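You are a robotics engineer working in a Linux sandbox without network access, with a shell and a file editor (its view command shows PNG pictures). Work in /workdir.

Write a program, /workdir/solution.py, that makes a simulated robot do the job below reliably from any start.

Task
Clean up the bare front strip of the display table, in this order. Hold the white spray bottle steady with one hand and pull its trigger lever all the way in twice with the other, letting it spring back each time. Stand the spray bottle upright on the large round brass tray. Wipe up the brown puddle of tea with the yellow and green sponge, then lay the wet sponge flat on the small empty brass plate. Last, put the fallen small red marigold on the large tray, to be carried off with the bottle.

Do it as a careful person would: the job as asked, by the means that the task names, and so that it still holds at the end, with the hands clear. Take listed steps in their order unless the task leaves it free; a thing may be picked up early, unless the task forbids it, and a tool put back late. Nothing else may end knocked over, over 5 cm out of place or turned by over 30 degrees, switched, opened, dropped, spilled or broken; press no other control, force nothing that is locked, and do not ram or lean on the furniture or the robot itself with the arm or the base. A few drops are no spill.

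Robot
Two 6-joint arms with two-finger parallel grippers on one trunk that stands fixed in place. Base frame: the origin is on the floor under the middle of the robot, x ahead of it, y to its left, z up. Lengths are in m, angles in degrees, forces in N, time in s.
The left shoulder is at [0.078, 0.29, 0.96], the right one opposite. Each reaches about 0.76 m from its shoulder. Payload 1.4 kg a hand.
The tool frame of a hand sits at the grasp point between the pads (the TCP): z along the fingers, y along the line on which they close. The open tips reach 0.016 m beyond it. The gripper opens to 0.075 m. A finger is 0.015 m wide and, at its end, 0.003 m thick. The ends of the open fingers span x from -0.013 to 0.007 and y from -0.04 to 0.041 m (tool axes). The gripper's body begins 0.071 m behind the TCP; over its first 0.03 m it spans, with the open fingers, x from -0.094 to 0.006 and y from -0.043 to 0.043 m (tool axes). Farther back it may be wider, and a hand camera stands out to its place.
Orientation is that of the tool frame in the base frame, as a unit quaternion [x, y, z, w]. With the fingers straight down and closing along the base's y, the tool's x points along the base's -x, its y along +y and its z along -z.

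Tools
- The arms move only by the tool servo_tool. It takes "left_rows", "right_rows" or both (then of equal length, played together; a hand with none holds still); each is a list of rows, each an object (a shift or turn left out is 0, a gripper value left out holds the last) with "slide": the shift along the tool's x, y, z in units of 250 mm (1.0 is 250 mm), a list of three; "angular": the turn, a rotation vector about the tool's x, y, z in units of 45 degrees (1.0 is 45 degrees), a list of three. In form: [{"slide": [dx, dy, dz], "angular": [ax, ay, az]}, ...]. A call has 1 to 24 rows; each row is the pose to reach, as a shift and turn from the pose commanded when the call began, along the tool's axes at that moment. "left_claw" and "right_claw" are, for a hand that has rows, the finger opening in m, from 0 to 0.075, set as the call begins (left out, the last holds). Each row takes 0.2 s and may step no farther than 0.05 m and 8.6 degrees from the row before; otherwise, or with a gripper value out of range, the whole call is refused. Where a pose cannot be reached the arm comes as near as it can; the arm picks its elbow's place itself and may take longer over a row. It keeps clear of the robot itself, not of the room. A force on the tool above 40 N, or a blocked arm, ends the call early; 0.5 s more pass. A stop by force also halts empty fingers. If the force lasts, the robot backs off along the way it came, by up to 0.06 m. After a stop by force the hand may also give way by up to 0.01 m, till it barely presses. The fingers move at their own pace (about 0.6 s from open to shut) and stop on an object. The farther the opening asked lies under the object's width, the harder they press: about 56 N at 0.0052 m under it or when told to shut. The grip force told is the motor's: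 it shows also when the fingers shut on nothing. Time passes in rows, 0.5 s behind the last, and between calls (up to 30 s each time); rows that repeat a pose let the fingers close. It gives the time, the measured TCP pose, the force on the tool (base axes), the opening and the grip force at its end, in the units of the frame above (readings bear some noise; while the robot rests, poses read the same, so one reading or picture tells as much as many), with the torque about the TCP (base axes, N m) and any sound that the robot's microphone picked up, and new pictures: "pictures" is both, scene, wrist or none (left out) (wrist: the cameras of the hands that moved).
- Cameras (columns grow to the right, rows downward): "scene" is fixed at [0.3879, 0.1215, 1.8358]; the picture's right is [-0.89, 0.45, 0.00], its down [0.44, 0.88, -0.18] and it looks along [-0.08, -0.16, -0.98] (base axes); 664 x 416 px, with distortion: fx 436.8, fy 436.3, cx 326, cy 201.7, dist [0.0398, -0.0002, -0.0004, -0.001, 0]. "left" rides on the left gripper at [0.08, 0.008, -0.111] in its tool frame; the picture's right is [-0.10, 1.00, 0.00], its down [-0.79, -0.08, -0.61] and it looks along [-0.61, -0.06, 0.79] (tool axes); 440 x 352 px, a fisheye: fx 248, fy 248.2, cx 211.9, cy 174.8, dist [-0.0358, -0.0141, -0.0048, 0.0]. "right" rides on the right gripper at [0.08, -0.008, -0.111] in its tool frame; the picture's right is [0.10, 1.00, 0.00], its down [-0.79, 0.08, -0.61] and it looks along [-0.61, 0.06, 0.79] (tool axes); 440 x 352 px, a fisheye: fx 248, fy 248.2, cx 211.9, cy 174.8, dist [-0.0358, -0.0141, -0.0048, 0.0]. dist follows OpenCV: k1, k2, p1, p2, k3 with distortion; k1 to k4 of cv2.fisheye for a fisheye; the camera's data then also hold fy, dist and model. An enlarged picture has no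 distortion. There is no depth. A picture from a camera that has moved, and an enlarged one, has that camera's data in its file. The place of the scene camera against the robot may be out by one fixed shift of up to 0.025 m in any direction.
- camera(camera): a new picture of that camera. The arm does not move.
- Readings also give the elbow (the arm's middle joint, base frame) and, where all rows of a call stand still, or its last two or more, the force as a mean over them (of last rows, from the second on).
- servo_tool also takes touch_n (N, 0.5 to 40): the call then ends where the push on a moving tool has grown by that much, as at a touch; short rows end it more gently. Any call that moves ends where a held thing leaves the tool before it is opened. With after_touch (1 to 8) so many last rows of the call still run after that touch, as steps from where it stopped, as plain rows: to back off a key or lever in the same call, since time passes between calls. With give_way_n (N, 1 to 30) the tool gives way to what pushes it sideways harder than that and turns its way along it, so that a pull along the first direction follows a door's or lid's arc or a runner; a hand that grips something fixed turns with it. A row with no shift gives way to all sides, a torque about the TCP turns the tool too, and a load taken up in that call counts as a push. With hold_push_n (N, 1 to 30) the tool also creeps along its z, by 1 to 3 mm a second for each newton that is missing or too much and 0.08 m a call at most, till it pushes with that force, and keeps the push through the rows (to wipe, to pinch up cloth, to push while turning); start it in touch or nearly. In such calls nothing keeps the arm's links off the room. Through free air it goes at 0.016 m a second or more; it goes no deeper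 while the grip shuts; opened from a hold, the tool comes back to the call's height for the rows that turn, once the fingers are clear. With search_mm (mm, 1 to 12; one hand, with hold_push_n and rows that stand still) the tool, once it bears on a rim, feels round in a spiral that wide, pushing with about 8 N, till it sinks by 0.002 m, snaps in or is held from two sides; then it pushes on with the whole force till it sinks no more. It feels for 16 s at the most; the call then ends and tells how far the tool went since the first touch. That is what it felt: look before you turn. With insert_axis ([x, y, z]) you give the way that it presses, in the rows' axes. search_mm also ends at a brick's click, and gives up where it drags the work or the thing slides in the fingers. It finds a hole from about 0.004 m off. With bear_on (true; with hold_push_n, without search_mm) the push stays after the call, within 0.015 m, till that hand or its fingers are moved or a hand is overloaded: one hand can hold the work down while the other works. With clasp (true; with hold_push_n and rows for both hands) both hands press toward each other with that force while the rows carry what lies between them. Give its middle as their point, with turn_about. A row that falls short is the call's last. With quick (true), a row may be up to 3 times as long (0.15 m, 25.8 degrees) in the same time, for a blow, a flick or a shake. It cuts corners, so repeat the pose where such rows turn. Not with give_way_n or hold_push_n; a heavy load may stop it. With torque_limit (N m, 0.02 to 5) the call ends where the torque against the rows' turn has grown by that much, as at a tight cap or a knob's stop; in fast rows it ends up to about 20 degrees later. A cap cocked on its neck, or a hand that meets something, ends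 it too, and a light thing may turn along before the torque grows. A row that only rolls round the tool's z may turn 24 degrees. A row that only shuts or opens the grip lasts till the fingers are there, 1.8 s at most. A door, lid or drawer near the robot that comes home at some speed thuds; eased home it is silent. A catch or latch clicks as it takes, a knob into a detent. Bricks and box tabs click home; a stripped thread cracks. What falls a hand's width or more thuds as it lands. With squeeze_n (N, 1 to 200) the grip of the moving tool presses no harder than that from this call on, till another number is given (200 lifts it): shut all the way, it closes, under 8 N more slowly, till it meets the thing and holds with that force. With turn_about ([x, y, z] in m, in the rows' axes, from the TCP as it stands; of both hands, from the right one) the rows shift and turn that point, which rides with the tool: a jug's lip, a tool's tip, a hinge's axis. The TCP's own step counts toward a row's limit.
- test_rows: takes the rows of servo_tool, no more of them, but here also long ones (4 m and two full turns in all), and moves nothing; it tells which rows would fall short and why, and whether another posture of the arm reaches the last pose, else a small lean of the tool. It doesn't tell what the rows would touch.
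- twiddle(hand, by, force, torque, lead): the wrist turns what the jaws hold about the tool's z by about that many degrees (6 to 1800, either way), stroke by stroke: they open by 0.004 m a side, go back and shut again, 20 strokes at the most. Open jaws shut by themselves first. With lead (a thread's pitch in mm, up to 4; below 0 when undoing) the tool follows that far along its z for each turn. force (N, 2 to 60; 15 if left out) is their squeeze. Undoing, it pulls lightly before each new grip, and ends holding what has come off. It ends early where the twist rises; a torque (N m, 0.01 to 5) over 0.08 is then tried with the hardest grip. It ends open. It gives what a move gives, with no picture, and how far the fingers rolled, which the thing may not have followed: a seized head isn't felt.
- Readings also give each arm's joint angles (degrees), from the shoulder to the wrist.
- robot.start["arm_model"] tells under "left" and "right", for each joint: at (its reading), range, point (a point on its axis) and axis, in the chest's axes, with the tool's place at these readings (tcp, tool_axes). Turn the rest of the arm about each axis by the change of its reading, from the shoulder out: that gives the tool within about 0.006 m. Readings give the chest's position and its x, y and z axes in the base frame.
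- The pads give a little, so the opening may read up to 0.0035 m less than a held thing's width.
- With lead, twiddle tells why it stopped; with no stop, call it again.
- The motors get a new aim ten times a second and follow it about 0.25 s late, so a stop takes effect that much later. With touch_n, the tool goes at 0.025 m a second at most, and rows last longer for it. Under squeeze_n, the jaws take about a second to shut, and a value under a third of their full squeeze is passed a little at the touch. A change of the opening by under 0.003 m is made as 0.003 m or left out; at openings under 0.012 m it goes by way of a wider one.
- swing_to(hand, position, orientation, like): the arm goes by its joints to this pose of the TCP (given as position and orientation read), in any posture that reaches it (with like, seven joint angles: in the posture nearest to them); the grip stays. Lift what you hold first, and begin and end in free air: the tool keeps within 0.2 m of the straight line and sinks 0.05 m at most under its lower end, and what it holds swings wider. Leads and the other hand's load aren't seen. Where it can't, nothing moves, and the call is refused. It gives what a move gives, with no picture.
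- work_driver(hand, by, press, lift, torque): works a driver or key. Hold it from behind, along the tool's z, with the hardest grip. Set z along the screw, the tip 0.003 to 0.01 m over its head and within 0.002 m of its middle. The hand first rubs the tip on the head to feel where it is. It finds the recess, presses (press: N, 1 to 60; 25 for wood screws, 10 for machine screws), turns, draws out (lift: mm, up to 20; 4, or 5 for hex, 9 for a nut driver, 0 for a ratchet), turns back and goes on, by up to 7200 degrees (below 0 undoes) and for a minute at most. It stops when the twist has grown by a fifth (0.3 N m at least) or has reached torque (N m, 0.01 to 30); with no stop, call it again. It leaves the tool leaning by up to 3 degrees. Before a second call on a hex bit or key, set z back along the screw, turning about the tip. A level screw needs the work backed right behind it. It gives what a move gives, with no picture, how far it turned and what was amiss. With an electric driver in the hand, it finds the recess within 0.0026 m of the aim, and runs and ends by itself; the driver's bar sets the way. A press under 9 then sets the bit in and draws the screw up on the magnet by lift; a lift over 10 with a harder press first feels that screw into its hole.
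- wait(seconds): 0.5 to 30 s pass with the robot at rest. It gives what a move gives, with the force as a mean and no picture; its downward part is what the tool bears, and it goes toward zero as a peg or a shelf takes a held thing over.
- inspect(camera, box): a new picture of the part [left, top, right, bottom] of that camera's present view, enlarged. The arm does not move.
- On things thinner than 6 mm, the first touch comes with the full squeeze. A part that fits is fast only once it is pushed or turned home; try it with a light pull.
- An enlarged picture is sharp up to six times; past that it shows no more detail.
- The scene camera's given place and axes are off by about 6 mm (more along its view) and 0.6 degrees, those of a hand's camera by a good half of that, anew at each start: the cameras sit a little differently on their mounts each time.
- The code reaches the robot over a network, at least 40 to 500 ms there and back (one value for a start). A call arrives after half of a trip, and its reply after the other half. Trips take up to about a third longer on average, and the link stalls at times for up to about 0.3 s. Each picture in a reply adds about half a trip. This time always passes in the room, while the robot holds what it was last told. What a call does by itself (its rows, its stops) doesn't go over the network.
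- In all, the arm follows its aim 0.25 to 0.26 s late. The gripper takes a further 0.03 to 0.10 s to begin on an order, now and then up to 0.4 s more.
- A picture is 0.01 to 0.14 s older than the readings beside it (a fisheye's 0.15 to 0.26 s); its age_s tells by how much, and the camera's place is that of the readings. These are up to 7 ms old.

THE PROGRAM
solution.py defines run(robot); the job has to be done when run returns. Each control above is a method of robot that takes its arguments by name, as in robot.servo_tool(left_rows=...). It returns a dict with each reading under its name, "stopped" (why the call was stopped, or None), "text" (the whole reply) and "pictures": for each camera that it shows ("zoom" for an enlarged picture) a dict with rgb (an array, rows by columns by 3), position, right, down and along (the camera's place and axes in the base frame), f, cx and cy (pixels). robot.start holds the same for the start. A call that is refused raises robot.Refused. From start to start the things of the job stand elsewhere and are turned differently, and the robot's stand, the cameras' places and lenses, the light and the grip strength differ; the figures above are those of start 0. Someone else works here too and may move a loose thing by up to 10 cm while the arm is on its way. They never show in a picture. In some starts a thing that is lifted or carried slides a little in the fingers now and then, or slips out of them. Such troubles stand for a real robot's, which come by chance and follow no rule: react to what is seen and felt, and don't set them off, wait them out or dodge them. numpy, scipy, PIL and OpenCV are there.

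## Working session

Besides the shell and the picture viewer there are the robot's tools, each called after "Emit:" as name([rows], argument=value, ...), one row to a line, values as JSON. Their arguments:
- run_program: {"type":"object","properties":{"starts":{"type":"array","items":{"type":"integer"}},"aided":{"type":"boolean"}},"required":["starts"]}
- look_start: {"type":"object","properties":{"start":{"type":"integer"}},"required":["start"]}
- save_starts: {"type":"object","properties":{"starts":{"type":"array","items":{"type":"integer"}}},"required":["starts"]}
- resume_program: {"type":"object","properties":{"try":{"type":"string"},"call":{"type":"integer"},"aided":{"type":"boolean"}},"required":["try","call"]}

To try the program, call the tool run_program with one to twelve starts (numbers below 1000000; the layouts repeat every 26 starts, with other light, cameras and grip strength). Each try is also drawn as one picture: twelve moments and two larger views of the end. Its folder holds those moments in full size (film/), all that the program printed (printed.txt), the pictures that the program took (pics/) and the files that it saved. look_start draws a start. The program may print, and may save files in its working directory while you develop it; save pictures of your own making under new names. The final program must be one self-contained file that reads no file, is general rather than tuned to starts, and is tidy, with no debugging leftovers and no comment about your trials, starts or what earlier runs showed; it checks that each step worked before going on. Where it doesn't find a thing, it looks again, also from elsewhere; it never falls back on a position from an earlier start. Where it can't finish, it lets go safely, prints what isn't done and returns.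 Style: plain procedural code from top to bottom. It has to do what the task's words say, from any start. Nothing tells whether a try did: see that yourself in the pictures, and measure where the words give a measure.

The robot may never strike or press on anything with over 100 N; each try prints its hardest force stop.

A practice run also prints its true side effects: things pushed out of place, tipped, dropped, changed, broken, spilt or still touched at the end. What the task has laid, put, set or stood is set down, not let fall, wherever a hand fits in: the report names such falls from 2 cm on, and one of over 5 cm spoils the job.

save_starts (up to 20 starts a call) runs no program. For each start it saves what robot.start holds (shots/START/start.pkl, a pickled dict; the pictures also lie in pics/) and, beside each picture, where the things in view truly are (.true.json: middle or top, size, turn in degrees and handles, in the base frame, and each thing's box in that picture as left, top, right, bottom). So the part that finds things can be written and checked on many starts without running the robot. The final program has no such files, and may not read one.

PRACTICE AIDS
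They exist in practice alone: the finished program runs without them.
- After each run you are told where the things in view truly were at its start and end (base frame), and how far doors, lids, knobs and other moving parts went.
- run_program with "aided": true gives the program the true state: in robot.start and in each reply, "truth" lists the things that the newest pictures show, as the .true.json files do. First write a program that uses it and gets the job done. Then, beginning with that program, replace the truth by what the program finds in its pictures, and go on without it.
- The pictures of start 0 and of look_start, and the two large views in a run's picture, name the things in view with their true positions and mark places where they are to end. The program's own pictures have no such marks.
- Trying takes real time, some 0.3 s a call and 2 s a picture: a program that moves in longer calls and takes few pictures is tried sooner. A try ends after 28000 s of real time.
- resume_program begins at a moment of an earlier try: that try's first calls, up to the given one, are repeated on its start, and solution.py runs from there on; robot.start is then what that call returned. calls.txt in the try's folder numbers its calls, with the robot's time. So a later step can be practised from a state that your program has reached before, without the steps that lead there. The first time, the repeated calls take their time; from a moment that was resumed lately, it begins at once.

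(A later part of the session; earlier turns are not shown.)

```bash
cd /workdir; cat dev/p2_vision.py
```

```text
def project(view, points):
    points = np.asarray(points, float) - view["position"]
    x, y, z = points @ view["right"], points @ view["down"], points @ view["along"]
    if view.get("model") == "fisheye":
        radius = np.maximum(np.hypot(x, y), 1e-9)
        angle = np.arctan2(radius, z)
        scale = angle * np.polyval([*view["dist"][::-1], 1], np.minimum(angle, 1.25) ** 2) / radius
    else:
        z = np.maximum(z, 1e-3)
        k1, k2 = view.get("dist", (0, 0))[:2]
        scale = np.polyval([k2, k1, 1], (x * x + y * y) / (z * z)) / z
    return np.stack([view["f"] * x * scale + view["cx"], view.get("fy", view["f"]) * y * scale + view["cy"]], -1)


def scale_at(view, point):
    """Pixels to a metre at that point."""
    return np.linalg.norm(project(view, point + 0.001 * view["right"]) - project(view, point)) * 1000


def ramp(value, zero, one):
    return np.clip((value - zero) / (one - zero), 0, 1).astype(np.float32)


def tints(rgb, blur=0.7):
    """Log ratios red to green and green to blue, which shading hardly changes, and the brightness."""
    rgb = cv2.GaussianBlur(rgb.astype(np.float32), (0, 0), blur)
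    logs = np.log(rgb + 8)
    return logs[..., 0] - logs[..., 1], logs[..., 1] - logs[..., 2], rgb.max(-1)


def mount_error(view, place, axes, opening):
    """How far a hand's camera sits off its given place, in tool axes, from where it sees the fingertips."""
    tips = np.array([place + axes @ [0.006, side * (opening / 2 + 0.002), 0.0145] for side in (-1, 1)])
    seen = []
    for column, row in project(view, tips).astype(int):
        window = cv2.resize(view["rgb"][row - 25:row + 45, column - 35:column + 35], None, fx=3, fy=3,
                            interpolation=cv2.INTER_CUBIC)
        warm, _, bright = tints(window, 1.5)
        finger = bright[-30:] < np.percentile(bright[-30:], 15)
        grey = ((bright < 0.55 * bright[-30:][finger].mean() + 0.45 * np.percentile(bright[:60], 60))
                & (warm > np.median(warm[-30:][finger]) - 0.18))
        labels = ndimage.label(ndimage.binary_opening(grey, np.ones((4, 4))))[0]
        rows, columns = np.nonzero(labels == max(1, np.bincount(labels[-1], labels[-1] > 0).argmax()))
        if len(rows) < 600 or rows.min() == 0 or (rows < rows.min() + 24).sum() > 600:
            return None
        seen.append([column - 35 + (columns[rows < rows.min() + 9].mean() - 1) / 3, row - 25 + (rows.min() - 1) / 3])
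    slopes = np.array([(project(view, tips - 0.001 * axis) - project(view, tips)).ravel() * 1000 for axis in axes.T])
    error = np.linalg.lstsq(slopes.T, (seen - project(view, tips)).ravel(), rcond=None)[0]
    return error if np.linalg.norm(error) < 0.016 else None


def ring(radius_x, radius_y, height, squareness=2.0, count=24):
    angles = np.linspace(0, 2 * np.pi, count, endpoint=False)
    x, y = np.cos(angles), np.sin(angles)
    norm = (np.abs(x) ** squareness + np.abs(y) ** squareness) ** (1 / squareness)
    return np.column_stack([radius_x * x / norm, radius_y * y / norm, np.full(count, height)])


def drum(radius, low, high):
    return np.vstack([ring(radius, radius, low), ring(radius, radius, high)])


def slab(outline, width):
    return np.array([[x, side * width / 2, z] for x, z in outline for side in (-1, 1)])


def render(view, parts, place, axes):
    """Picture of convex parts at a pose, painted in their order."""
    canvas = np.zeros(view["rgb"].shape, np.uint8)
    for points, paint in parts:
        pixels = np.clip(project(view, points @ axes.T + place), -3000, 3000)
        cv2.fillConvexPoly(canvas, cv2.convexHull(np.int32(pixels * 16)), paint, cv2.LINE_AA, 4)
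    return canvas.astype(np.float32) / 255


def render_bottle(view, place, axes, pulled=0.0):
    """The bottle, its origin in the middle of the collar and its x towards the nozzle."""
    ahead, _, above = axes.T @ (view["position"] - place)
    body = [(np.vstack([ring(0.053, 0.029, -COLLAR, 2.6), ring(0.053, 0.029, -0.122, 2.6)]), LABEL),
            (np.vstack([ring(0.053, 0.029, -0.122, 2.6), ring(0.046, 0.027, -0.103, 2.5),
                        ring(0.015, 0.014, -0.040)]), WHITE)]
    neck = [(drum(0.0144, -0.040, -0.0094), WHITE)]
    collar = [(drum(0.017, -0.0094, 0.0094), ORANGE), (drum(0.011, 0.0094, 0.022), ORANGE)]
    tail = [(slab([(-0.019, 0.020), (-0.019, 0.051), (-0.031, 0.043), (-0.040, 0.012), (-0.035, 0.009)], 0.024), WHITE)]
    head = [(slab([(-0.019, 0.020), (0.0456, 0.029), (0.0456, 0.051), (-0.019, 0.051)], 0.024), WHITE)]
    nozzle = [(slab([(0.0456, 0.0335), (0.0597, 0.0335), (0.0597, 0.0473), (0.0456, 0.0473)], 0.0156), ORANGE)]
    pivot = np.array([0.0365, 0, 0.029])
    lever = [((slab(outline, 0.0134) - pivot) @ turn([0, pulled, 0]).T + pivot, ORANGE)
             for outline in ([(0.0346, 0.028), (0.0416, 0.028), (0.0489, 0.002), (0.0421, 0.002)],
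                             [(0.0489, 0.002), (0.0421, 0.002), (0.0405, -0.019), (0.0453, -0.019)])]
    column = neck + collar if above > -0.0094 else collar + neck
    middle = tail + column + lever if ahead > -0.019 else lever + column + tail
    top = head + nozzle if ahead > 0.0456 else nozzle + head
    return render(view, body + middle + top if above > 0.022 + 0.14 * ahead else body + top + middle, place, axes)


def fingers_seen(view):
    """Where the camera's own fingers hide the view, 0 to 1."""
    if "hand" not in view:
        return np.zeros(view["rgb"].shape[:2], np.float32)
    place, axes, opening = view["hand"]
    blade = np.array([[0.008, -0.001, 0.017], [-0.003, -0.001, 0.017], [0.008, 0.004, 0.017], [-0.065, -0.001, -0.05],
                      [0.011, -0.001, -0.055], [0.011, 0.03, -0.055], [-0.06, 0.03, -0.055]]) + [0, opening / 2, 0]
    return render(view, [(blade, WHITE), (blade * [1, -1, 1], WHITE)], place, axes)[..., 1]


def fit_shape(draw, evidence, weight, guess, steps, spreads, blurs):
    """Least-squares fit of the drawing `draw(values)` to the evidence, from coarse to fine.

    `spreads` says how far each value is expected to lie from its guess; `blurs` are in pixels."""
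    values, steps, spreads = np.array(guess, float), np.array(steps, float), np.array(spreads, float)
    for blur in blurs:
        for _ in range(4):
            def misfit(at):
                return cv2.GaussianBlur((draw(at) - evidence) * weight, (0, 0), blur).ravel()
            residual = misfit(values)
            slopes = np.array([(misfit(values + step) - misfit(values - step)) / 2 for step in np.diag(steps)])
            normal = slopes @ slopes.T
            noise = 1.0 * blur
            prior = noise * (steps / spreads) ** 2
            change = np.linalg.solve(normal + np.diag(prior), -slopes @ residual - prior * (values - guess) / steps)
            values += steps * change * min(1, 8 / max(np.abs(change).max(), 1e-9))
            if np.abs(change).max() < 0.15:
                break
    return values


def bottle_colours(rgb):
    """How surely each pixel is the bottle's orange, and its white."""
    red, green, blue = cv2.split(cv2.GaussianBlur(rgb.astype(np.float32), (0, 0), 0.8))
    hue = (green - blue) / np.maximum(red - blue, 1)
    orange = (ramp((red - blue) / (red + 8), 0.33, 0.47) * ramp(hue, 0.2, 0.3) * ramp(hue, 0.62, 0.52)
              * ramp(red, 60, 90))
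    warm, yellow, bright = tints(rgb)
    return orange, ramp(np.hypot(warm - 0.02, yellow - 0.02), 0.16, 0.08) * ramp(bright, 90, 130)


def crop(view, points, margin, longest=200):
    """The part of a view round some points, shrunk if it is large."""
    pixels = project(view, points)
    left, top = np.maximum(pixels.min(0) - margin, 0).astype(int)
    right, bottom = np.maximum(pixels.max(0) + margin, 0).astype(int)
    rgb = view["rgb"][top:bottom, left:right]
    if min(rgb.shape[:2]) < 12:
        return None
    factor = min(1.0, longest / max(rgb.shape))
    return dict(view, rgb=cv2.resize(rgb, None, fx=factor, fy=factor, interpolation=cv2.INTER_AREA),
                f=view["f"] * factor, fy=view.get("fy", view["f"]) * factor,
                cx=(view["cx"] - left + 0.5) * factor - 0.5, cy=(view["cy"] - top + 0.5) * factor - 0.5)


def slide_template(pairs):
    """Best total match of (evidence, template) pairs of one size, and the pixel shift that gives it."""
    rows, columns = pairs[0][0].shape
    size = (2 * rows, 2 * columns)
    score = np.fft.irfft2(sum(np.fft.rfft2(evidence, size) * np.conj(np.fft.rfft2(template, size))
                              for evidence, template in pairs), size)
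    row, column = np.unravel_index(score.argmax(), size)
    return score.max(), np.array([wrap(column, size[1]), wrap(row, size[0])])


def halo(mask, width):
    size = 2 * max(1, int(width)) + 1
    return cv2.dilate(mask, np.ones((size, size))) - mask


def bottle_match(view, place, axes, pulled=0.0):
    """Overlap of the model's orange with the picture's, and the white share of its white, each 0 to 1."""
    orange, white = bottle_colours(view["rgb"])
    drawn = render_bottle(view, place, axes, pulled) * (1 - fingers_seen(view))[..., None]
    shown = (drawn[..., 0] * orange).sum()
    spilt = (halo(drawn[..., 0], 0.003 * scale_at(view, place)) * orange * (1 - drawn[..., 2])).sum()
    return shown / (drawn[..., 0].sum() + spilt + 1), (drawn[..., 1] * white).sum() / (drawn[..., 1].sum() + 1)


def fit_bottle(view, place, yaw, spreads, pulled=0.0):
    """Refine the collar's place, the bottle's axes and the lever's angle from a near guess."""
    orange_points = slab([(-0.017, -0.018), (-0.017, 0.022), (0.0597, -0.018), (0.0597, 0.048)], 0.034)
    view = crop(view, orange_points @ turn(UP * yaw).T + place, 0.014 * scale_at(view, place))
    if view is None:
        return None
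    sharp = scale_at(view, place) * 0.001
    lean_axes = np.column_stack([view["right"], view["along"]])

    def pose(values):
        return values[:3], turn(lean_axes @ values[4:6]) @ turn(UP * values[3]), values[6]

    def draw(values):
        at, axes, angle = pose(values)
        return render_bottle(view, at, axes, angle)[..., 0]

    label = render_bottle(view, place, turn(UP * yaw))[..., 2]
    weight = (1 - label - halo(label, 4 * sharp)) * (1 - fingers_seen(view))
    values = fit_shape(draw, bottle_colours(view["rgb"])[0], weight, [*place, yaw, 0, 0, pulled],
                       [0.001, 0.001, 0.001, 2, 2, 2, 2], spreads, np.maximum(0.8, sharp * np.array([3, 1.5, 0.7])))
    at, axes, angle = pose(values)
    return dict(place=at, axes=axes, yaw=values[3], pulled=angle, match=bottle_match(view, at, axes, angle))


def bottle_from_hand(view, place, yaw, pulled=0.0, lever_spread=0.05):
    """The bottle as a hand's camera sees it, searched for round where it is expected."""
    small = crop(view, place[None], 1000, 150)
    orange, white = bottle_colours(small["rgb"])
    best = (-np.inf, place)
    for factor in (0.87, 0.93, 1.0, 1.07, 1.15):
        at = view["position"] + (place - view["position"]) * factor
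        drawn = render_bottle(small, at, turn(UP * yaw), pulled)
        near = np.float32(render(small, [(drum(0.06, -0.05, 0.06), WHITE)], at, np.eye(3))[..., 1])
        rim = halo(drawn[..., 0], 0.004 * scale_at(small, at))
        score, shift = slide_template([(2 * orange - 1, drawn[..., 0] - 0.4 * rim),
                                       (white - 1, 0.3 * drawn[..., 1] * near)])
        score = (score - 0.4 * rim.sum()) / (drawn[..., 0].sum() + 1)
        depth = (at - view["position"]) @ view["along"]
        if score > best[0]:
            best = (score, at + (shift[0] * view["right"] + shift[1] * view["down"]) * depth / small["f"])
    return fit_bottle(view, best[1], yaw, [0.02, 0.02, 0.02, 3, 3, 3, lever_spread], pulled)


def flatten(view, corner, size, height, cell):
    """The view as seen from straight above on a level plane: rows run along x, columns along y."""
    x, y = np.meshgrid(*[corner[k] + cell * np.arange(int(size[k] / cell)) for k in (0, 1)], indexing="ij")
    pixels = project(view, np.dstack([x, y, np.full_like(x, height)])).astype(np.float32)
    return cv2.remap(view["rgb"], pixels[..., 0], pixels[..., 1], cv2.INTER_LINEAR), x, y


def patch(inside, cell, half):
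    """Template from a test on offsets along x and y."""
    offsets = cell * np.arange(-int(half / cell), int(half / cell) + 1)
    return np.float32(inside(*np.meshgrid(offsets, offsets, indexing="ij")))


def mean_over(evidence, template):
    return cv2.filter2D(evidence, -1, template / template.sum(), borderType=cv2.BORDER_CONSTANT)


def find_cloth(view):
    """The x at which the cloth begins, or None."""
    rgb, x, _ = flatten(view, (0.25, -0.5), (0.65, 1.0), TABLE, 0.004)
    warm, yellow, bright = tints(rgb, 1.5)
    shown = bright > 0
    cloth = (shown & (warm < -0.2) & (yellow < 0.15)).sum(1) / np.maximum(shown.sum(1), 60)
    return x[np.argmax(cloth > 0.35), 0] if cloth.max() > 0.35 else None


def strip_map(view, height, cell=0.002):
    return flatten(view, (room["cloth"] - STRIP - 0.04, -0.7), (STRIP + 0.18, 1.4), height, cell)


def bare_tints(view):
    """The tints and the brightness of the bare top in this view."""
    warm, yellow, bright = tints(flatten(view, (room["cloth"] - 0.24, -0.7), (0.21, 1.4), TABLE, 0.004)[0], 1.0)
    bare = bright >= 0.75 * np.percentile(bright[bright >= min(60, bright.max())], 75)
    return np.median(warm[bare]), np.median(yellow[bare]), np.median(bright[bare])


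def bottle_from_above(view):
    """Places and yaws at which a white head with an orange nozzle shows, the likeliest first."""
    rgb, x, y = strip_map(view, TABLE + COLLAR + 0.049)
    orange, white = bottle_colours(rgb)
    scores = []
    yaws = np.arange(0, 360, 10)
    for yaw in yaws:
        def box(back, front, side):
            def inside(dx, dy):
                ahead = dx * heading(yaw)[0] + dy * heading(yaw)[1]
                return (ahead > back) & (ahead < front) & (np.abs(dy * heading(yaw)[0] - dx * heading(yaw)[1]) < side)
            return patch(inside, 0.002, 0.075)
        scores.append(mean_over(white, box(-0.03, 0.043, 0.011)) * mean_over(orange, box(0.047, 0.057, 0.007)))
    best, which = np.max(scores, 0), np.argmax(scores, 0)
    peaks = np.argwhere((best == ndimage.maximum_filter(best, 9)) & (best > 0.1))
    found = []
    for row, column in sorted(peaks, key=lambda peak: -best[tuple(peak)])[:12]:
        place, yaw = np.array([x[row, column], y[row, column], TABLE + COLLAR]), yaws[which[row, column]]
        near = crop(view, place[None], 0.2 * scale_at(view, place), 400)
        found.append((np.prod(bottle_match(near, place, turn(UP * yaw))) + 0.3 * best[row, column], place, yaw))
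    return [entry[1:] for entry in sorted(found, key=lambda entry: -entry[0])]


def sponge_green(rgb):
    warm, yellow, _ = tints(rgb)
    return ramp(warm, -0.1, -0.3) * ramp(yellow, 0.1, 0.22)


def marigold_red(rgb):
    warm, yellow, _ = tints(rgb)
    return ramp(warm, 0.45, 0.75) * ramp(warm - 2 * yellow, -0.1, 0.1)


def brass(rgb, bare):
    """How surely each pixel is brass, and how much it tells: glare and the grey arm tell nothing."""
    warm, yellow, _ = tints(rgb)
    metal = ramp(yellow - bare[1] - 0.5 * np.minimum(warm - bare[0], 0), 0.06, 0.16)
    metal *= ramp(warm, -0.25, -0.1) * ramp(warm, 0.6, 0.45)
    colourless = ramp(warm - bare[0], -0.05, -0.09) * ramp(warm - bare[0], -0.35, -0.25)
    return metal, np.maximum(metal, 1 - colourless)


def sponge_pad(low=-0.006, high=0.0):
    """The green pad, or with other heights any layer of the sponge; origin in the middle of its top."""
    corners = [np.array([x * (SPONGE[0] / 2 - 0.007), y * (SPONGE[1] / 2 - 0.007), 0]) for x in (-1, 1) for y in (-1, 1)]
    return np.vstack([drum(0.007, low, high) + corner for corner in corners])


def dish_shape(radius, depth):
    return np.vstack([ring(radius, radius, 0, count=60), ring(radius - 0.012, radius - 0.012, -depth, count=60)])


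def marigold_shape():
    return np.vstack([ring(radius, radius, height)
                      for radius, height in ((0.008, -0.011), (0.0155, -0.004), (0.0155, 0.003), (0.009, 0.011))])


def fit_solid(view, points, colours, place, yaw, spreads, blurs=(6, 3, 1)):
    """Refine the place, yaw and lean of a convex thing of one colour; `colours` gives evidence and weight."""
    view = crop(view, points @ turn(UP * yaw).T + place, 0.03 * scale_at(view, place))
    if view is None:
        return None
    evidence, weight = colours(view)
    weight = weight * (1 - fingers_seen(view)) * (ndimage.maximum_filter(view["rgb"].max(-1), 3) > 12)

    def pose(values):
        return values[:3], turn([*values[4:], 0]) @ turn(UP * values[3])

    def draw(values):
        return render(view, [(points, WHITE)], *pose(values))[..., 1]

    sharp = 0.001 * scale_at(view, place)
    values = fit_shape(draw, evidence, weight, [*place, yaw, 0, 0], [0.001, 0.001, 0.001, 2, 2, 2], spreads,
                       np.maximum(0.8, sharp * np.array(blurs)))
    drawn = draw(values)
    spilt = (halo(drawn, 4 * sharp) * evidence * weight).sum()
    match = (drawn * evidence * weight).sum() / ((drawn * weight).sum() + spilt + 1)
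    return dict(place=pose(values)[0], axes=pose(values)[1], yaw=values[3], match=match)


def peak(score, x, y, height):
    best = np.unravel_index(score.argmax(), score.shape)
    return np.array([x[best[-2:]], y[best[-2:]], height]), score[best], best[0]


def find_sponge(view):
    rgb, x, y = strip_map(view, TABLE + SPONGE[2], 0.003)
    green = sponge_green(rgb)
    yaws, scores = np.arange(0, 180, 10), []
    for yaw in yaws:
        def box(margin):
            return patch(lambda dx, dy: (np.abs(dx * heading(yaw)[0] + dy * heading(yaw)[1]) < SPONGE[0] / 2 + margin)
                         & (np.abs(dy * heading(yaw)[0] - dx * heading(yaw)[1]) < SPONGE[1] / 2 + margin), 0.003, 0.08)
        scores.append(mean_over(green, box(0)) - mean_over(green, box(0.016) - box(0.003)))
    place, score, which = peak(np.array(scores) - 0.25 * (x > room["cloth"] + 0.01), x, y, TABLE + SPONGE[2])
    if score < 0.45:
        return None
    found = fit_solid(view, sponge_pad(), lambda part: (sponge_green(part["rgb"]), 1.0), place, yaws[which],
                      [0.02, 0.02, view_slack(view), 30, *[view_lean(view)] * 2])
    return found if found and found["match"] > 0.7 else None


def find_marigold(view):
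    rgb, x, y = strip_map(view, TABLE + 0.014)
    red = marigold_red(rgb)
    score = (mean_over(red, patch(lambda dx, dy: np.hypot(dx, dy) < 0.015, 0.002, 0.016))
             - 1.5 * mean_over(red, patch(lambda dx, dy: np.abs(np.hypot(dx, dy) - 0.029) < 0.005, 0.002, 0.035)))
    place, score, _ = peak(score - 0.3 * (x > room["cloth"] + 0.01), x, y, TABLE + 0.012)
    if score < 0.4:
        return None
    found = fit_solid(view, marigold_shape(), lambda part: (marigold_red(part["rgb"]), 1.0), place, 0,
                      [0.02, 0.02, view_slack(view), 0.01, 0.01, 0.01], (3, 1))
    return found if found and found["match"] > 0.6 else None


def find_dish(view, dish):
    radius, depth = dish
    bare = bare_tints(view)
    rgb, x, y = strip_map(view, TABLE + depth, 0.003)
    metal, weight = brass(rgb, bare)

    def band(evidence, inner, outer):
        return mean_over(evidence, patch(lambda dx, dy: (np.hypot(dx, dy) >= inner) & (np.hypot(dx, dy) < outer),
                                         0.003, outer))
    votes = (2 * metal - 1) * weight * (rgb.max(-1) > 0)
    score = (band(votes, radius - 0.014, radius - 0.002) + 0.3 * band(votes, 0, radius - 0.014)
             - 1.5 * band(metal, radius + 0.005, radius + 0.017) - 0.5 * band(metal, radius + 0.017, radius + 0.04))
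    place, score, _ = peak(score, x, y, TABLE + depth)
    if score < 0.25:
        return None

    def rim(part):
        metal, weight = brass(part["rgb"], bare)
        inside = render(part, [(ring(radius - 0.025, radius - 0.025, 0), WHITE)], place, np.eye(3))[..., 1]
        return metal, weight * (1 - inside)
    found = fit_solid(view, dish_shape(radius, depth), rim, place, 0,
                      [0.02, 0.02, view_slack(view), 0.01, *[view_lean(view)] * 2])
    return found if found and found["match"] > 0.6 else None


def view_slack(view):
    """How far the height of a thing on the table may seem off in this view."""
    return 0.015 if "hand" in view else 1e-4


def view_lean(view):
    return 3.0 if "hand" in view else 0.01


def wet_patches(view, others):
    """The patches of tea on the strip as arrays of (x, y), one to a square millimetre, the largest first.

    `others` are the (place, radius) of things to leave out. A glint that borders on tea counts as wet."""
    bare = bare_tints(view)
    rgb, x, y = flatten(view, (room["cloth"] - STRIP, -0.7), (STRIP - 0.006, 1.4), TABLE, 0.001)
    warm, yellow, bright = tints(rgb, 1.2)
    free = (ndimage.minimum_filter(bright, 7) > 0) & (bright > 0.4 * bare[2])
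    for place, radius in others:
        free &= np.hypot(x - place[0], y - place[1]) > radius
    tea = (yellow - bare[1] > 0.1 + 0.6 * np.maximum(warm - bare[0], 0)) & (np.abs(warm - bare[0] - 0.06) < 0.14)
    tea = ndimage.binary_opening(free & tea, np.ones((3, 3)))
    glint = ndimage.binary_opening(free & (bright > 1.04 * bare[2]) & (warm < bare[0] - 0.06), np.ones((3, 3)))
    labels, count = ndimage.label(ndimage.binary_closing(tea | glint, np.ones((9, 9))))
    patches = [labels == label for label in np.unique(labels[tea & (labels > 0)])]
    return sorted((np.column_stack([x[wet], y[wet]]) for wet in patches), key=lambda points: -len(points))
```

```bash
cd /workdir; cat dev/p3_task.py; cat dev/p4_dev.py; cat dev/h.py; cat dev/show.py; cat dev/t4.py
```

```text
def look(robot, camera, around=None, half=0.08):
    """A new picture; with `around`, enlarged to `half` metres on each side of that point."""
    view = robot.camera(camera=camera)["pictures"][camera]
    if camera in SIDE and room[camera] is None and gap(camera) > 0.07:
        room[camera] = mount_error(view, *tool(camera), gap(camera))
    if around is not None:
        middle, size = project(view, around), half * scale_at(view, around)
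        limit = np.array(view["rgb"].shape[1::-1])
        box = np.r_[np.clip(middle - size, 0, limit - 40), np.clip(middle + size, 40, limit)]
        view = robot.inspect(camera=camera, box=[int(edge) for edge in box])["pictures"]["zoom"]
    if camera in SIDE:
        error = np.zeros(3) if room[camera] is None else room[camera]
        view = dict(view, position=view["position"] + tool(camera)[1] @ error, hand=(*tool(camera), gap(camera)))
    return view


def find_bottle(robot, camera, view):
    tried = []
    for guess, _ in bottle_from_above(view):
        if len(tried) < 3 and all(np.linalg.norm(guess - other) > 0.08 for other in tried):
            tried.append(guess)
            close = look(robot, camera, guess - 0.03 * UP, 0.16)
            for place, yaw in bottle_from_above(close)[:3]:
                found = fit_bottle(close, place, yaw, [0.01, 0.01, view_slack(close), 15, *[view_lean(close)] * 2, 0.01])
                if found and found["match"][0] > 0.6 and found["match"][1] > 0.8:
                    return found
    return None


def survey(robot):
    view = look(robot, "scene")
    things = dict(sponge=find_sponge(view), marigold=find_marigold(view), tray=find_dish(view, TRAY),
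                  plate=find_dish(view, PLATE))
    note("survey", things)
    return view, things


def bottle_near(robot, hand, bottle, lever_spread=0.05):
    view = look(robot, hand, bottle["place"] + 0.012 * UP)
    found = bottle_from_hand(view, bottle["place"], bottle["yaw"], bottle["pulled"], lever_spread)
    note("bottle_near", hand, found)
    return found if found and found["match"][0] > 0.5 and found["match"][1] > 0.25 else None


def head_point(bottle):
    return bottle["place"] + 0.008 * heading(bottle["yaw"]) + 0.039 * UP


def head_leeway(hand, place, azimuth, pitch):
    return min(leeway(hand, place - back * heading(azimuth), attitude(azimuth, pitch)) for back in (0.0, 0.11))


def plan_head_grip(bottle):
    """The hand, azimuth and pitch for taking the bottle by its head; the left hand if it can."""
    options = [(abs(skew) + 15 * (hand == "right") + 0.8 * (25 - pitch), hand, wrap(bottle["yaw"] + facing + skew), pitch)
               for hand in SIDE for facing in (0, 180) for skew in range(-24, 25, 6) for pitch in (25, 15)]
    for _, hand, azimuth, pitch in sorted(options):
        if (abs(wrap(azimuth - outward(hand, bottle["place"]))) < 85
                and head_leeway(hand, head_point(bottle), azimuth, pitch) > 6):
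            return hand, azimuth, pitch
    return None


def let_go(robot, hand, opening=0.075, back=0.10):
    """Open the fingers and draw the hand back and up."""
    grip(robot, hand, opening)
    place, axes = tool(hand)
    move(robot, hand, place - back * axes[:, 2] + 0.01 * UP)


def take_bottle(robot, hand, bottle, azimuth, pitch):
    axes = attitude(azimuth, pitch)
    reach(robot, hand, head_point(bottle) - 0.12 * heading(azimuth), axes, 0.0, claw=0.075)
    for back in (0.085, 0.0):
        bottle = bottle_near(robot, hand, bottle)
        if bottle is None or not settle(robot, hand, head_point(bottle) - back * heading(azimuth), axes):
            let_go(robot, hand)
            return None
    grip(robot, hand, 0.0, 6, squeeze_n=200)
    if not 0.017 < gap(hand) < 0.03:
        let_go(robot, hand)
        return None
    yaw = azimuth + 180 * (abs(wrap(bottle["yaw"] - azimuth)) > 90)
    bottle = dict(bottle, yaw=yaw, place=head_point(bottle) - head_point(dict(place=0, yaw=yaw)))
    bottle_near(robot, hand, bottle)
    return dict(bottle, grip=(tool(hand)[0], axes))


def carry_bottle(robot, hand, bottle, goal, azimuth, clearance):
    """Lift the held bottle by `clearance`, take its collar to `goal` with the fingers pointing to `azimuth`, and stand it."""
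    place, axes = bottle["grip"]
    change = wrap(azimuth - azimuth_of(axes[:, 2]))
    end, end_axes = goal + turn(UP * change) @ (place - bottle["place"]), turn(UP * change) @ axes
    if not (settle(robot, hand, place + clearance * UP, axes, 0.006, 6)
            and settle(robot, hand, np.r_[end[:2], place[2] + clearance], end_axes, 0.005, 4, angle=4.0)):
        return None
    look(robot, "scene")
    command(robot, hand, [(end - 0.006 * UP, end_axes)], 0.008, 1.5)
    look(robot, "scene")
    return dict(bottle, place=goal, yaw=bottle["yaw"] + change, grip=(end, end_axes))


def lever_point(bottle, azimuth):
    return bottle["place"] + 0.016 * heading(bottle["yaw"]) - 0.021 * UP - 0.006 * heading(azimuth)


def pull_trigger(robot, bottle, times):
    """Pinch the lever against the neck with the right hand. Gives the number of full pulls that sprang back."""
    azimuth = azimuth_of(tool("left")[1][:, 2]) + 90
    axes = attitude(azimuth, 0)
    reach(robot, "right", lever_point(bottle, azimuth) - 0.11 * heading(azimuth), axes, 0.0, claw=0.075)
    done = 0
    for back in (0.06, 0.035, 0.0):
        bottle = bottle_near(robot, "right", bottle)
        if bottle is None or not settle(robot, "right", lever_point(bottle, azimuth) - back * heading(azimuth), axes,
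                                        0.0015):
            break
    else:
        for _ in range(times):
            look(robot, "right", bottle["place"])
            note("left", tool("left")[0])
            grip(robot, "right", 0.0, 8, squeeze_n=200)
            look(robot, "right", bottle["place"])
            grip(robot, "right", 0.075)
            done += 1
    move(robot, "right", tool("right")[0] - 0.1 * heading(azimuth))
    park(robot, "right")
    return done


def do_bottle(robot):
    for _ in range(3):
        view, things = survey(robot)
        seen = find_bottle(robot, "scene", view)
        note("bottle", seen)
        hand, azimuth, pitch = plan_head_grip(seen)
        note("plan", hand, azimuth, pitch)
        bottle = take_bottle(robot, hand, seen, azimuth, pitch)
        if bottle and hand == "right":
            goal = max(range(-50, 11, 5), key=lambda option: min(
                head_leeway(side, head_point(bottle), option, pitch) for side in SIDE))
            carry_bottle(robot, hand, bottle, bottle["place"], goal, 0.012)
            let_go(robot, hand)
        elif bottle:
            shift = bottle["place"] - seen["place"]
            bottle = carry_bottle(robot, hand, bottle, bottle["place"], -45, 0.012)
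            pull_trigger(robot, bottle, 2)
            tray = things["tray"]["place"]
            azimuth = outward("left", tray) - 30
            goal = np.r_[tray[:2], TABLE + 0.007 + COLLAR] + shift + 0.035 * heading(azimuth + 90)
            carry_bottle(robot, hand, bottle, goal, azimuth, 0.04)
            let_go(robot, hand)
            park(robot, hand)
            return azimuth
        park(robot, hand)


def take_from_table(robot, hand, thing, find, axes_for, below, squeeze):
    """Home in on a thing from above with the hand's camera and close on it, the TCP `below` its origin."""
    axes = axes_for(thing)
    reach(robot, hand, thing["place"] + 0.06 * UP - 0.02 * axes[:, 2], axes, 0.08, claw=0.075)
    for above in (0.04, 0.0):
        thing = find(look(robot, hand))
        note("near", thing)
        if thing is None:
            return None
        axes = axes_for(thing)
        if not settle(robot, hand, thing["place"] + (above - below) * UP, axes, step=0.01):
            return None
    look(robot, hand)
    grip(robot, hand, 0.0, 10, squeeze_n=squeeze)
    look(robot, hand)
    return dict(thing, grip=(tool(hand)[0], axes))


def do_sponge(robot):
    note("watch", "sponge")
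    view, things = survey(robot)
    others = [(things[name]["place"], radius) for name, radius in (("sponge", 0.06), ("tray", 0.128), ("plate", 0.085))]
    tea = wet_patches(view, others)[0]
    middle = np.r_[tea.mean(0), TABLE]
    look(robot, "scene", middle, 0.12)
    seen = things["sponge"]
    facing = outward("right", seen["place"])
    sponge = take_from_table(robot, "right", seen, find_sponge,
                             lambda found: attitude(facing + wrap(found["yaw"] - facing, 180), 70), 0.004, 20)
    place, axes = sponge["grip"]
    shift = (sponge["place"] - seen["place"]) * [1, 1, 0]
    settle(robot, "right", place + 0.03 * UP, axes, 0.006)
    azimuth = outward("right", middle)
    axes = attitude(azimuth, 70)
    centre = np.r_[middle[:2], place[2]] + shift
    for depth in (0.01, 0.02):
        spots = [centre + a * heading(azimuth) + b * heading(azimuth + 90) - depth * UP
                 for a, b in ((-0.03, -0.035), (-0.03, 0.035), (0.03, 0.035), (0.03, -0.035))]
        settle(robot, "right", spots[0] + (depth + 0.025) * UP, axes, 0.006)
        for spot in spots:
            command(robot, "right", [(spot, axes)], 0.012)
        look(robot, "right")
        settle(robot, "right", tool("right")[0] + 0.03 * UP, axes, 0.006)
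        settle(robot, "right", np.r_[things["plate"]["place"][:2], place[2] + 0.035] + shift,
               attitude(outward("right", things["plate"]["place"]), 70), 0.003, step=0.025)
        look(robot, "scene", middle, 0.12)
        look(robot, "right")
    command(robot, "right", [(tool("right")[0] * [1, 1, 0] + (place[2] + 0.002) * UP, aim["right"][1])], 0.008)
    let_go(robot, "right")
    look(robot, "right")
    park(robot, "right")


def do_marigold(robot, azimuth):
    note("watch", "red marigold")
    view, things = survey(robot)
    seen = things["marigold"]
    axes = attitude(outward("left", seen["place"]), 50)
    flower = take_from_table(robot, "left", seen, find_marigold, lambda found: axes, -0.008, 6)
    place = flower["grip"][0]
    shift = (flower["place"] - seen["place"]) * [1, 1, 0]
    settle(robot, "left", place + 0.035 * UP, axes, 0.006)
    axes = attitude(azimuth + 90, 50)
    goal = np.r_[things["tray"]["place"][:2], place[2] + 0.007] + shift - 0.05 * heading(azimuth + 90)
    move(robot, "left", goal + 0.028 * UP - 0.07 * heading(azimuth + 90), axes)
    settle(robot, "left", goal + 0.028 * UP, axes, 0.004)
    look(robot, "left")
    command(robot, "left", [(goal - 0.004 * UP, axes)], 0.008)
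    let_go(robot, "left", 0.055)
    look(robot, "left")
    park(robot, "left")


def run(robot):
    now.update(robot.start)
    for hand in SIDE:
        aim[hand] = tool(hand)
        room[hand] = mount_error(robot.start["pictures"][hand], *tool(hand), gap(hand))
    for hand in SIDE:
        park(robot, hand)
    room["cloth"] = find_cloth(look(robot, "scene"))
    azimuth = do_bottle(robot)
    do_sponge(robot)
    do_marigold(robot, azimuth)
    survey(robot)


import pickle
np.set_printoptions(precision=4, suppress=True, linewidth=220)
DATA = []
WATCH = ["spray bottle"]
LOG = open("log.txt", "w")


def brief(value):
    if isinstance(value, dict):
        return "{" + " ".join(f"{k}={brief(v)}" for k, v in value.items() if k != "axes") + (
            " rot=" + str(np.round(turn_of(value["axes"] @ turn(-UP * value["yaw"])), 1)) if "axes" in value else "") + "}"
    if isinstance(value, (float, np.floating)):
        return f"{value:.4g}"
    if isinstance(value, (tuple, list)):
        return "(" + " ".join(brief(v) for v in value) + ")"
    return str(value)


def note(*what):
    if what[0] == "watch":
        WATCH[:] = what[1:]
        return
    print("   #", *[brief(w) for w in what], file=LOG, flush=True)


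class Logged:
    def __init__(self, robot):
        self.robot, self.start, self.Refused, self.count = robot, robot.start, robot.Refused, 0

    def __getattr__(self, name):
        def call(**options):
            import inspect
            reply = getattr(self.robot, name)(**options)
            self.count += 1
            who = [f.function for f in inspect.stack()[1:5] if f.function not in ("command", "move", "sweep", "call")][:2]
            text = f"{self.count} {'<'.join(who)}"
            for hand in SIDE:
                if hand + "_rows" in options:
                    rows = options[hand + "_rows"]
                    want = tool(hand)[0] + tool(hand)[1] @ np.array(rows[-1]["slide"]) * 0.25
                    cmd = aim[hand][0] + aim[hand][1] @ np.array(rows[-1]["slide"]) * 0.25
                    axes = Rotation.from_quat(reply[hand + "_orientation"]).as_matrix()
                    text += (f" {hand[0]} n{len(rows)} at {np.array(reply[hand + '_position'])} err {np.round((reply[hand + '_position'] - want) * 1000, 1)}"
                             f" sag {np.round((reply[hand + '_position'] - cmd) * 1000).astype(int)} az {azimuth_of(axes[:, 1]) - 90:.1f} p {-np.degrees(np.arcsin(axes[2, 2])):.1f} r {np.degrees(np.arcsin(axes[2, 1])):.1f}"
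                             f" F {reply[hand + '_contact_force']} gap {reply[hand + '_finger_gap']} {reply[hand + '_grip_force']}")
            if reply.get("stopped"):
                text += " STOP " + str(reply["stopped"])
            extra = [l for l in reply["text"].splitlines() if not l.startswith(("left_", "right_", "chest", "time_s", "stopped", "left j", "right j")) and name == "servo_tool"]
            text += " | ".join([""] + extra)[:300]
            if reply.get("pictures"):
                DATA.append(dict(tag=f"{self.count} {name} {options.get('camera')} {who[-1]}", pictures=reply["pictures"], truth=reply.get("truth"),
                                 now={k: v for k, v in now.items() if k not in ("pictures", "truth", "text", "arm_model")}, room=dict(room)))
                text += f" {name} {options.get('camera')}"
                if name == "camera":
                    for t in reply.get("truth") or []:
                        if t["name"] in WATCH:
                            text += f" T:{t['name'][:5]} {t['centre']} y{t.get('yaw')} t{t.get('tilt')}"
                        if t["name"] == "spray bottle trigger" and "spray bottle" in WATCH:
                            text += f" trig {t['now']}"
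            if name != "inspect":
                print(text, file=LOG, flush=True)
            return reply
        return call


plain_run = run


def run(robot):
    try:
        plain_run(Logged(robot))
    finally:
        pickle.dump(DATA, open("data.pkl", "wb"))
import pickle,glob,sys,re,json,time
sys.path.insert(0,'/workdir/dev');from show import sheet
exec(open('/workdir/dev/p1_motion.py').read()+open('/workdir/dev/p2_vision.py').read())
np.set_printoptions(precision=2,suppress=True,linewidth=200)
def truth(s):
    T={}
    for c in ('scene','left','right'):
        for t in json.load(open(f'/workdir/shots/{s%26 if s>=40 else s}/pics/000_{c}.true.json'))['things']: T.setdefault(t['name'],t)
    return T
def overlay(view,d):
    im=view['rgb'].copy()
    for ch,col in((1,(0,255,0)),(0,(0,255,255))):
        cs,_=cv2.findContours(np.uint8(d[...,ch]>0.5),cv2.RETR_LIST,cv2.CHAIN_APPROX_NONE);cv2.drawContours(im,cs,-1,col,1)
    return im
import sys,pickle,re
from PIL import Image,ImageDraw
def sheet(items,cols,h,out='/workdir/dev/v.png'):
    ims=[]
    for tag,a in items:
        i=Image.fromarray(a);i=i.resize((int(i.width*h/i.height),h),Image.LANCZOS);d=ImageDraw.Draw(i);d.rectangle((0,0,6*len(tag)+4,12),fill=(0,0,0));d.text((2,0),tag,fill=(255,255,0));ims.append(i)
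    w=max(i.width for i in ims);rows=(len(ims)+cols-1)//cols
    W=Image.new('RGB',(w*min(cols,len(ims)),h*rows))
    for k,i in enumerate(ims):W.paste(i,((k%cols)*w,(k//cols)*h))
    W.save(out)
if __name__=='__main__':
    items=[]
    for r in sys.argv[4:]:
        for d in pickle.load(open(r+'/data.pkl','rb')):
            if re.search(sys.argv[3],d['tag']):
                for p in d['pictures'].values():items.append((r.split('start')[-1]+' '+d['tag'],p['rgb']))
    sheet(items,int(sys.argv[1]),int(sys.argv[2]))
exec(open('dev/h.py').read())
np.set_printoptions(precision=0,suppress=True,linewidth=200)
V=[(s,pickle.load(open(f'shots/{s}/start.pkl','rb'))['pictures']['scene']) for s in range(40)]
for f in sorted(glob.glob('runs/00[67]*/data.pkl')):
    V+=[(int(f.split('start')[1].split('/')[0]),d['pictures']['scene']) for d in pickle.load(open(f,'rb')) if d['tag']=='scene']
it=[]
for s,v in V[int(sys.argv[1]):]:
    T=truth(s);t=time.time();room['cloth']=find_cloth(v);o=[]
    F=dict(sponge=find_sponge(v),mar=find_marigold(v),tray=find_dish(v,TRAY),plate=find_dish(v,PLATE))
    for k,n in(('sponge','sponge'),('mar','red marigold'),('tray','large brass tray'),('plate','empty brass plate')):
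        o.append(f"{k[0]} {(F[k]['place'][:2]-T[n]['centre'][:2])*1000} {F[k]['match']:.2f}" if F[k] else k+' None')
    print(s,f"{room['cloth']:.2f}",*o)
    oth=[(F[k]['place'],r) for k,r in(('sponge',.06),('tray',.128),('plate',.085)) if F[k]]
    W=wet_patches(v,oth);im,x,y=flatten(v,(room['cloth']-STRIP,-.7),(STRIP-0.006,1.4),TABLE,0.001);im=im.copy()
    for k,w in enumerate(W):
        m=np.zeros(im.shape[:2],np.uint8);ij=np.int32(np.round((w-[x[0,0],y[0,0]])*1000));m[ij[:,0],ij[:,1]]=1
        cv2.drawContours(im,cv2.findContours(m,cv2.RETR_LIST,cv2.CHAIN_APPROX_NONE)[0],-1,(0,0,255) if k==0 else (255,0,0),2)
    it.append((str(s)+str([len(w) for w in W]),im[:,300:1200]))
sheet(it[-24:],4,150)
```

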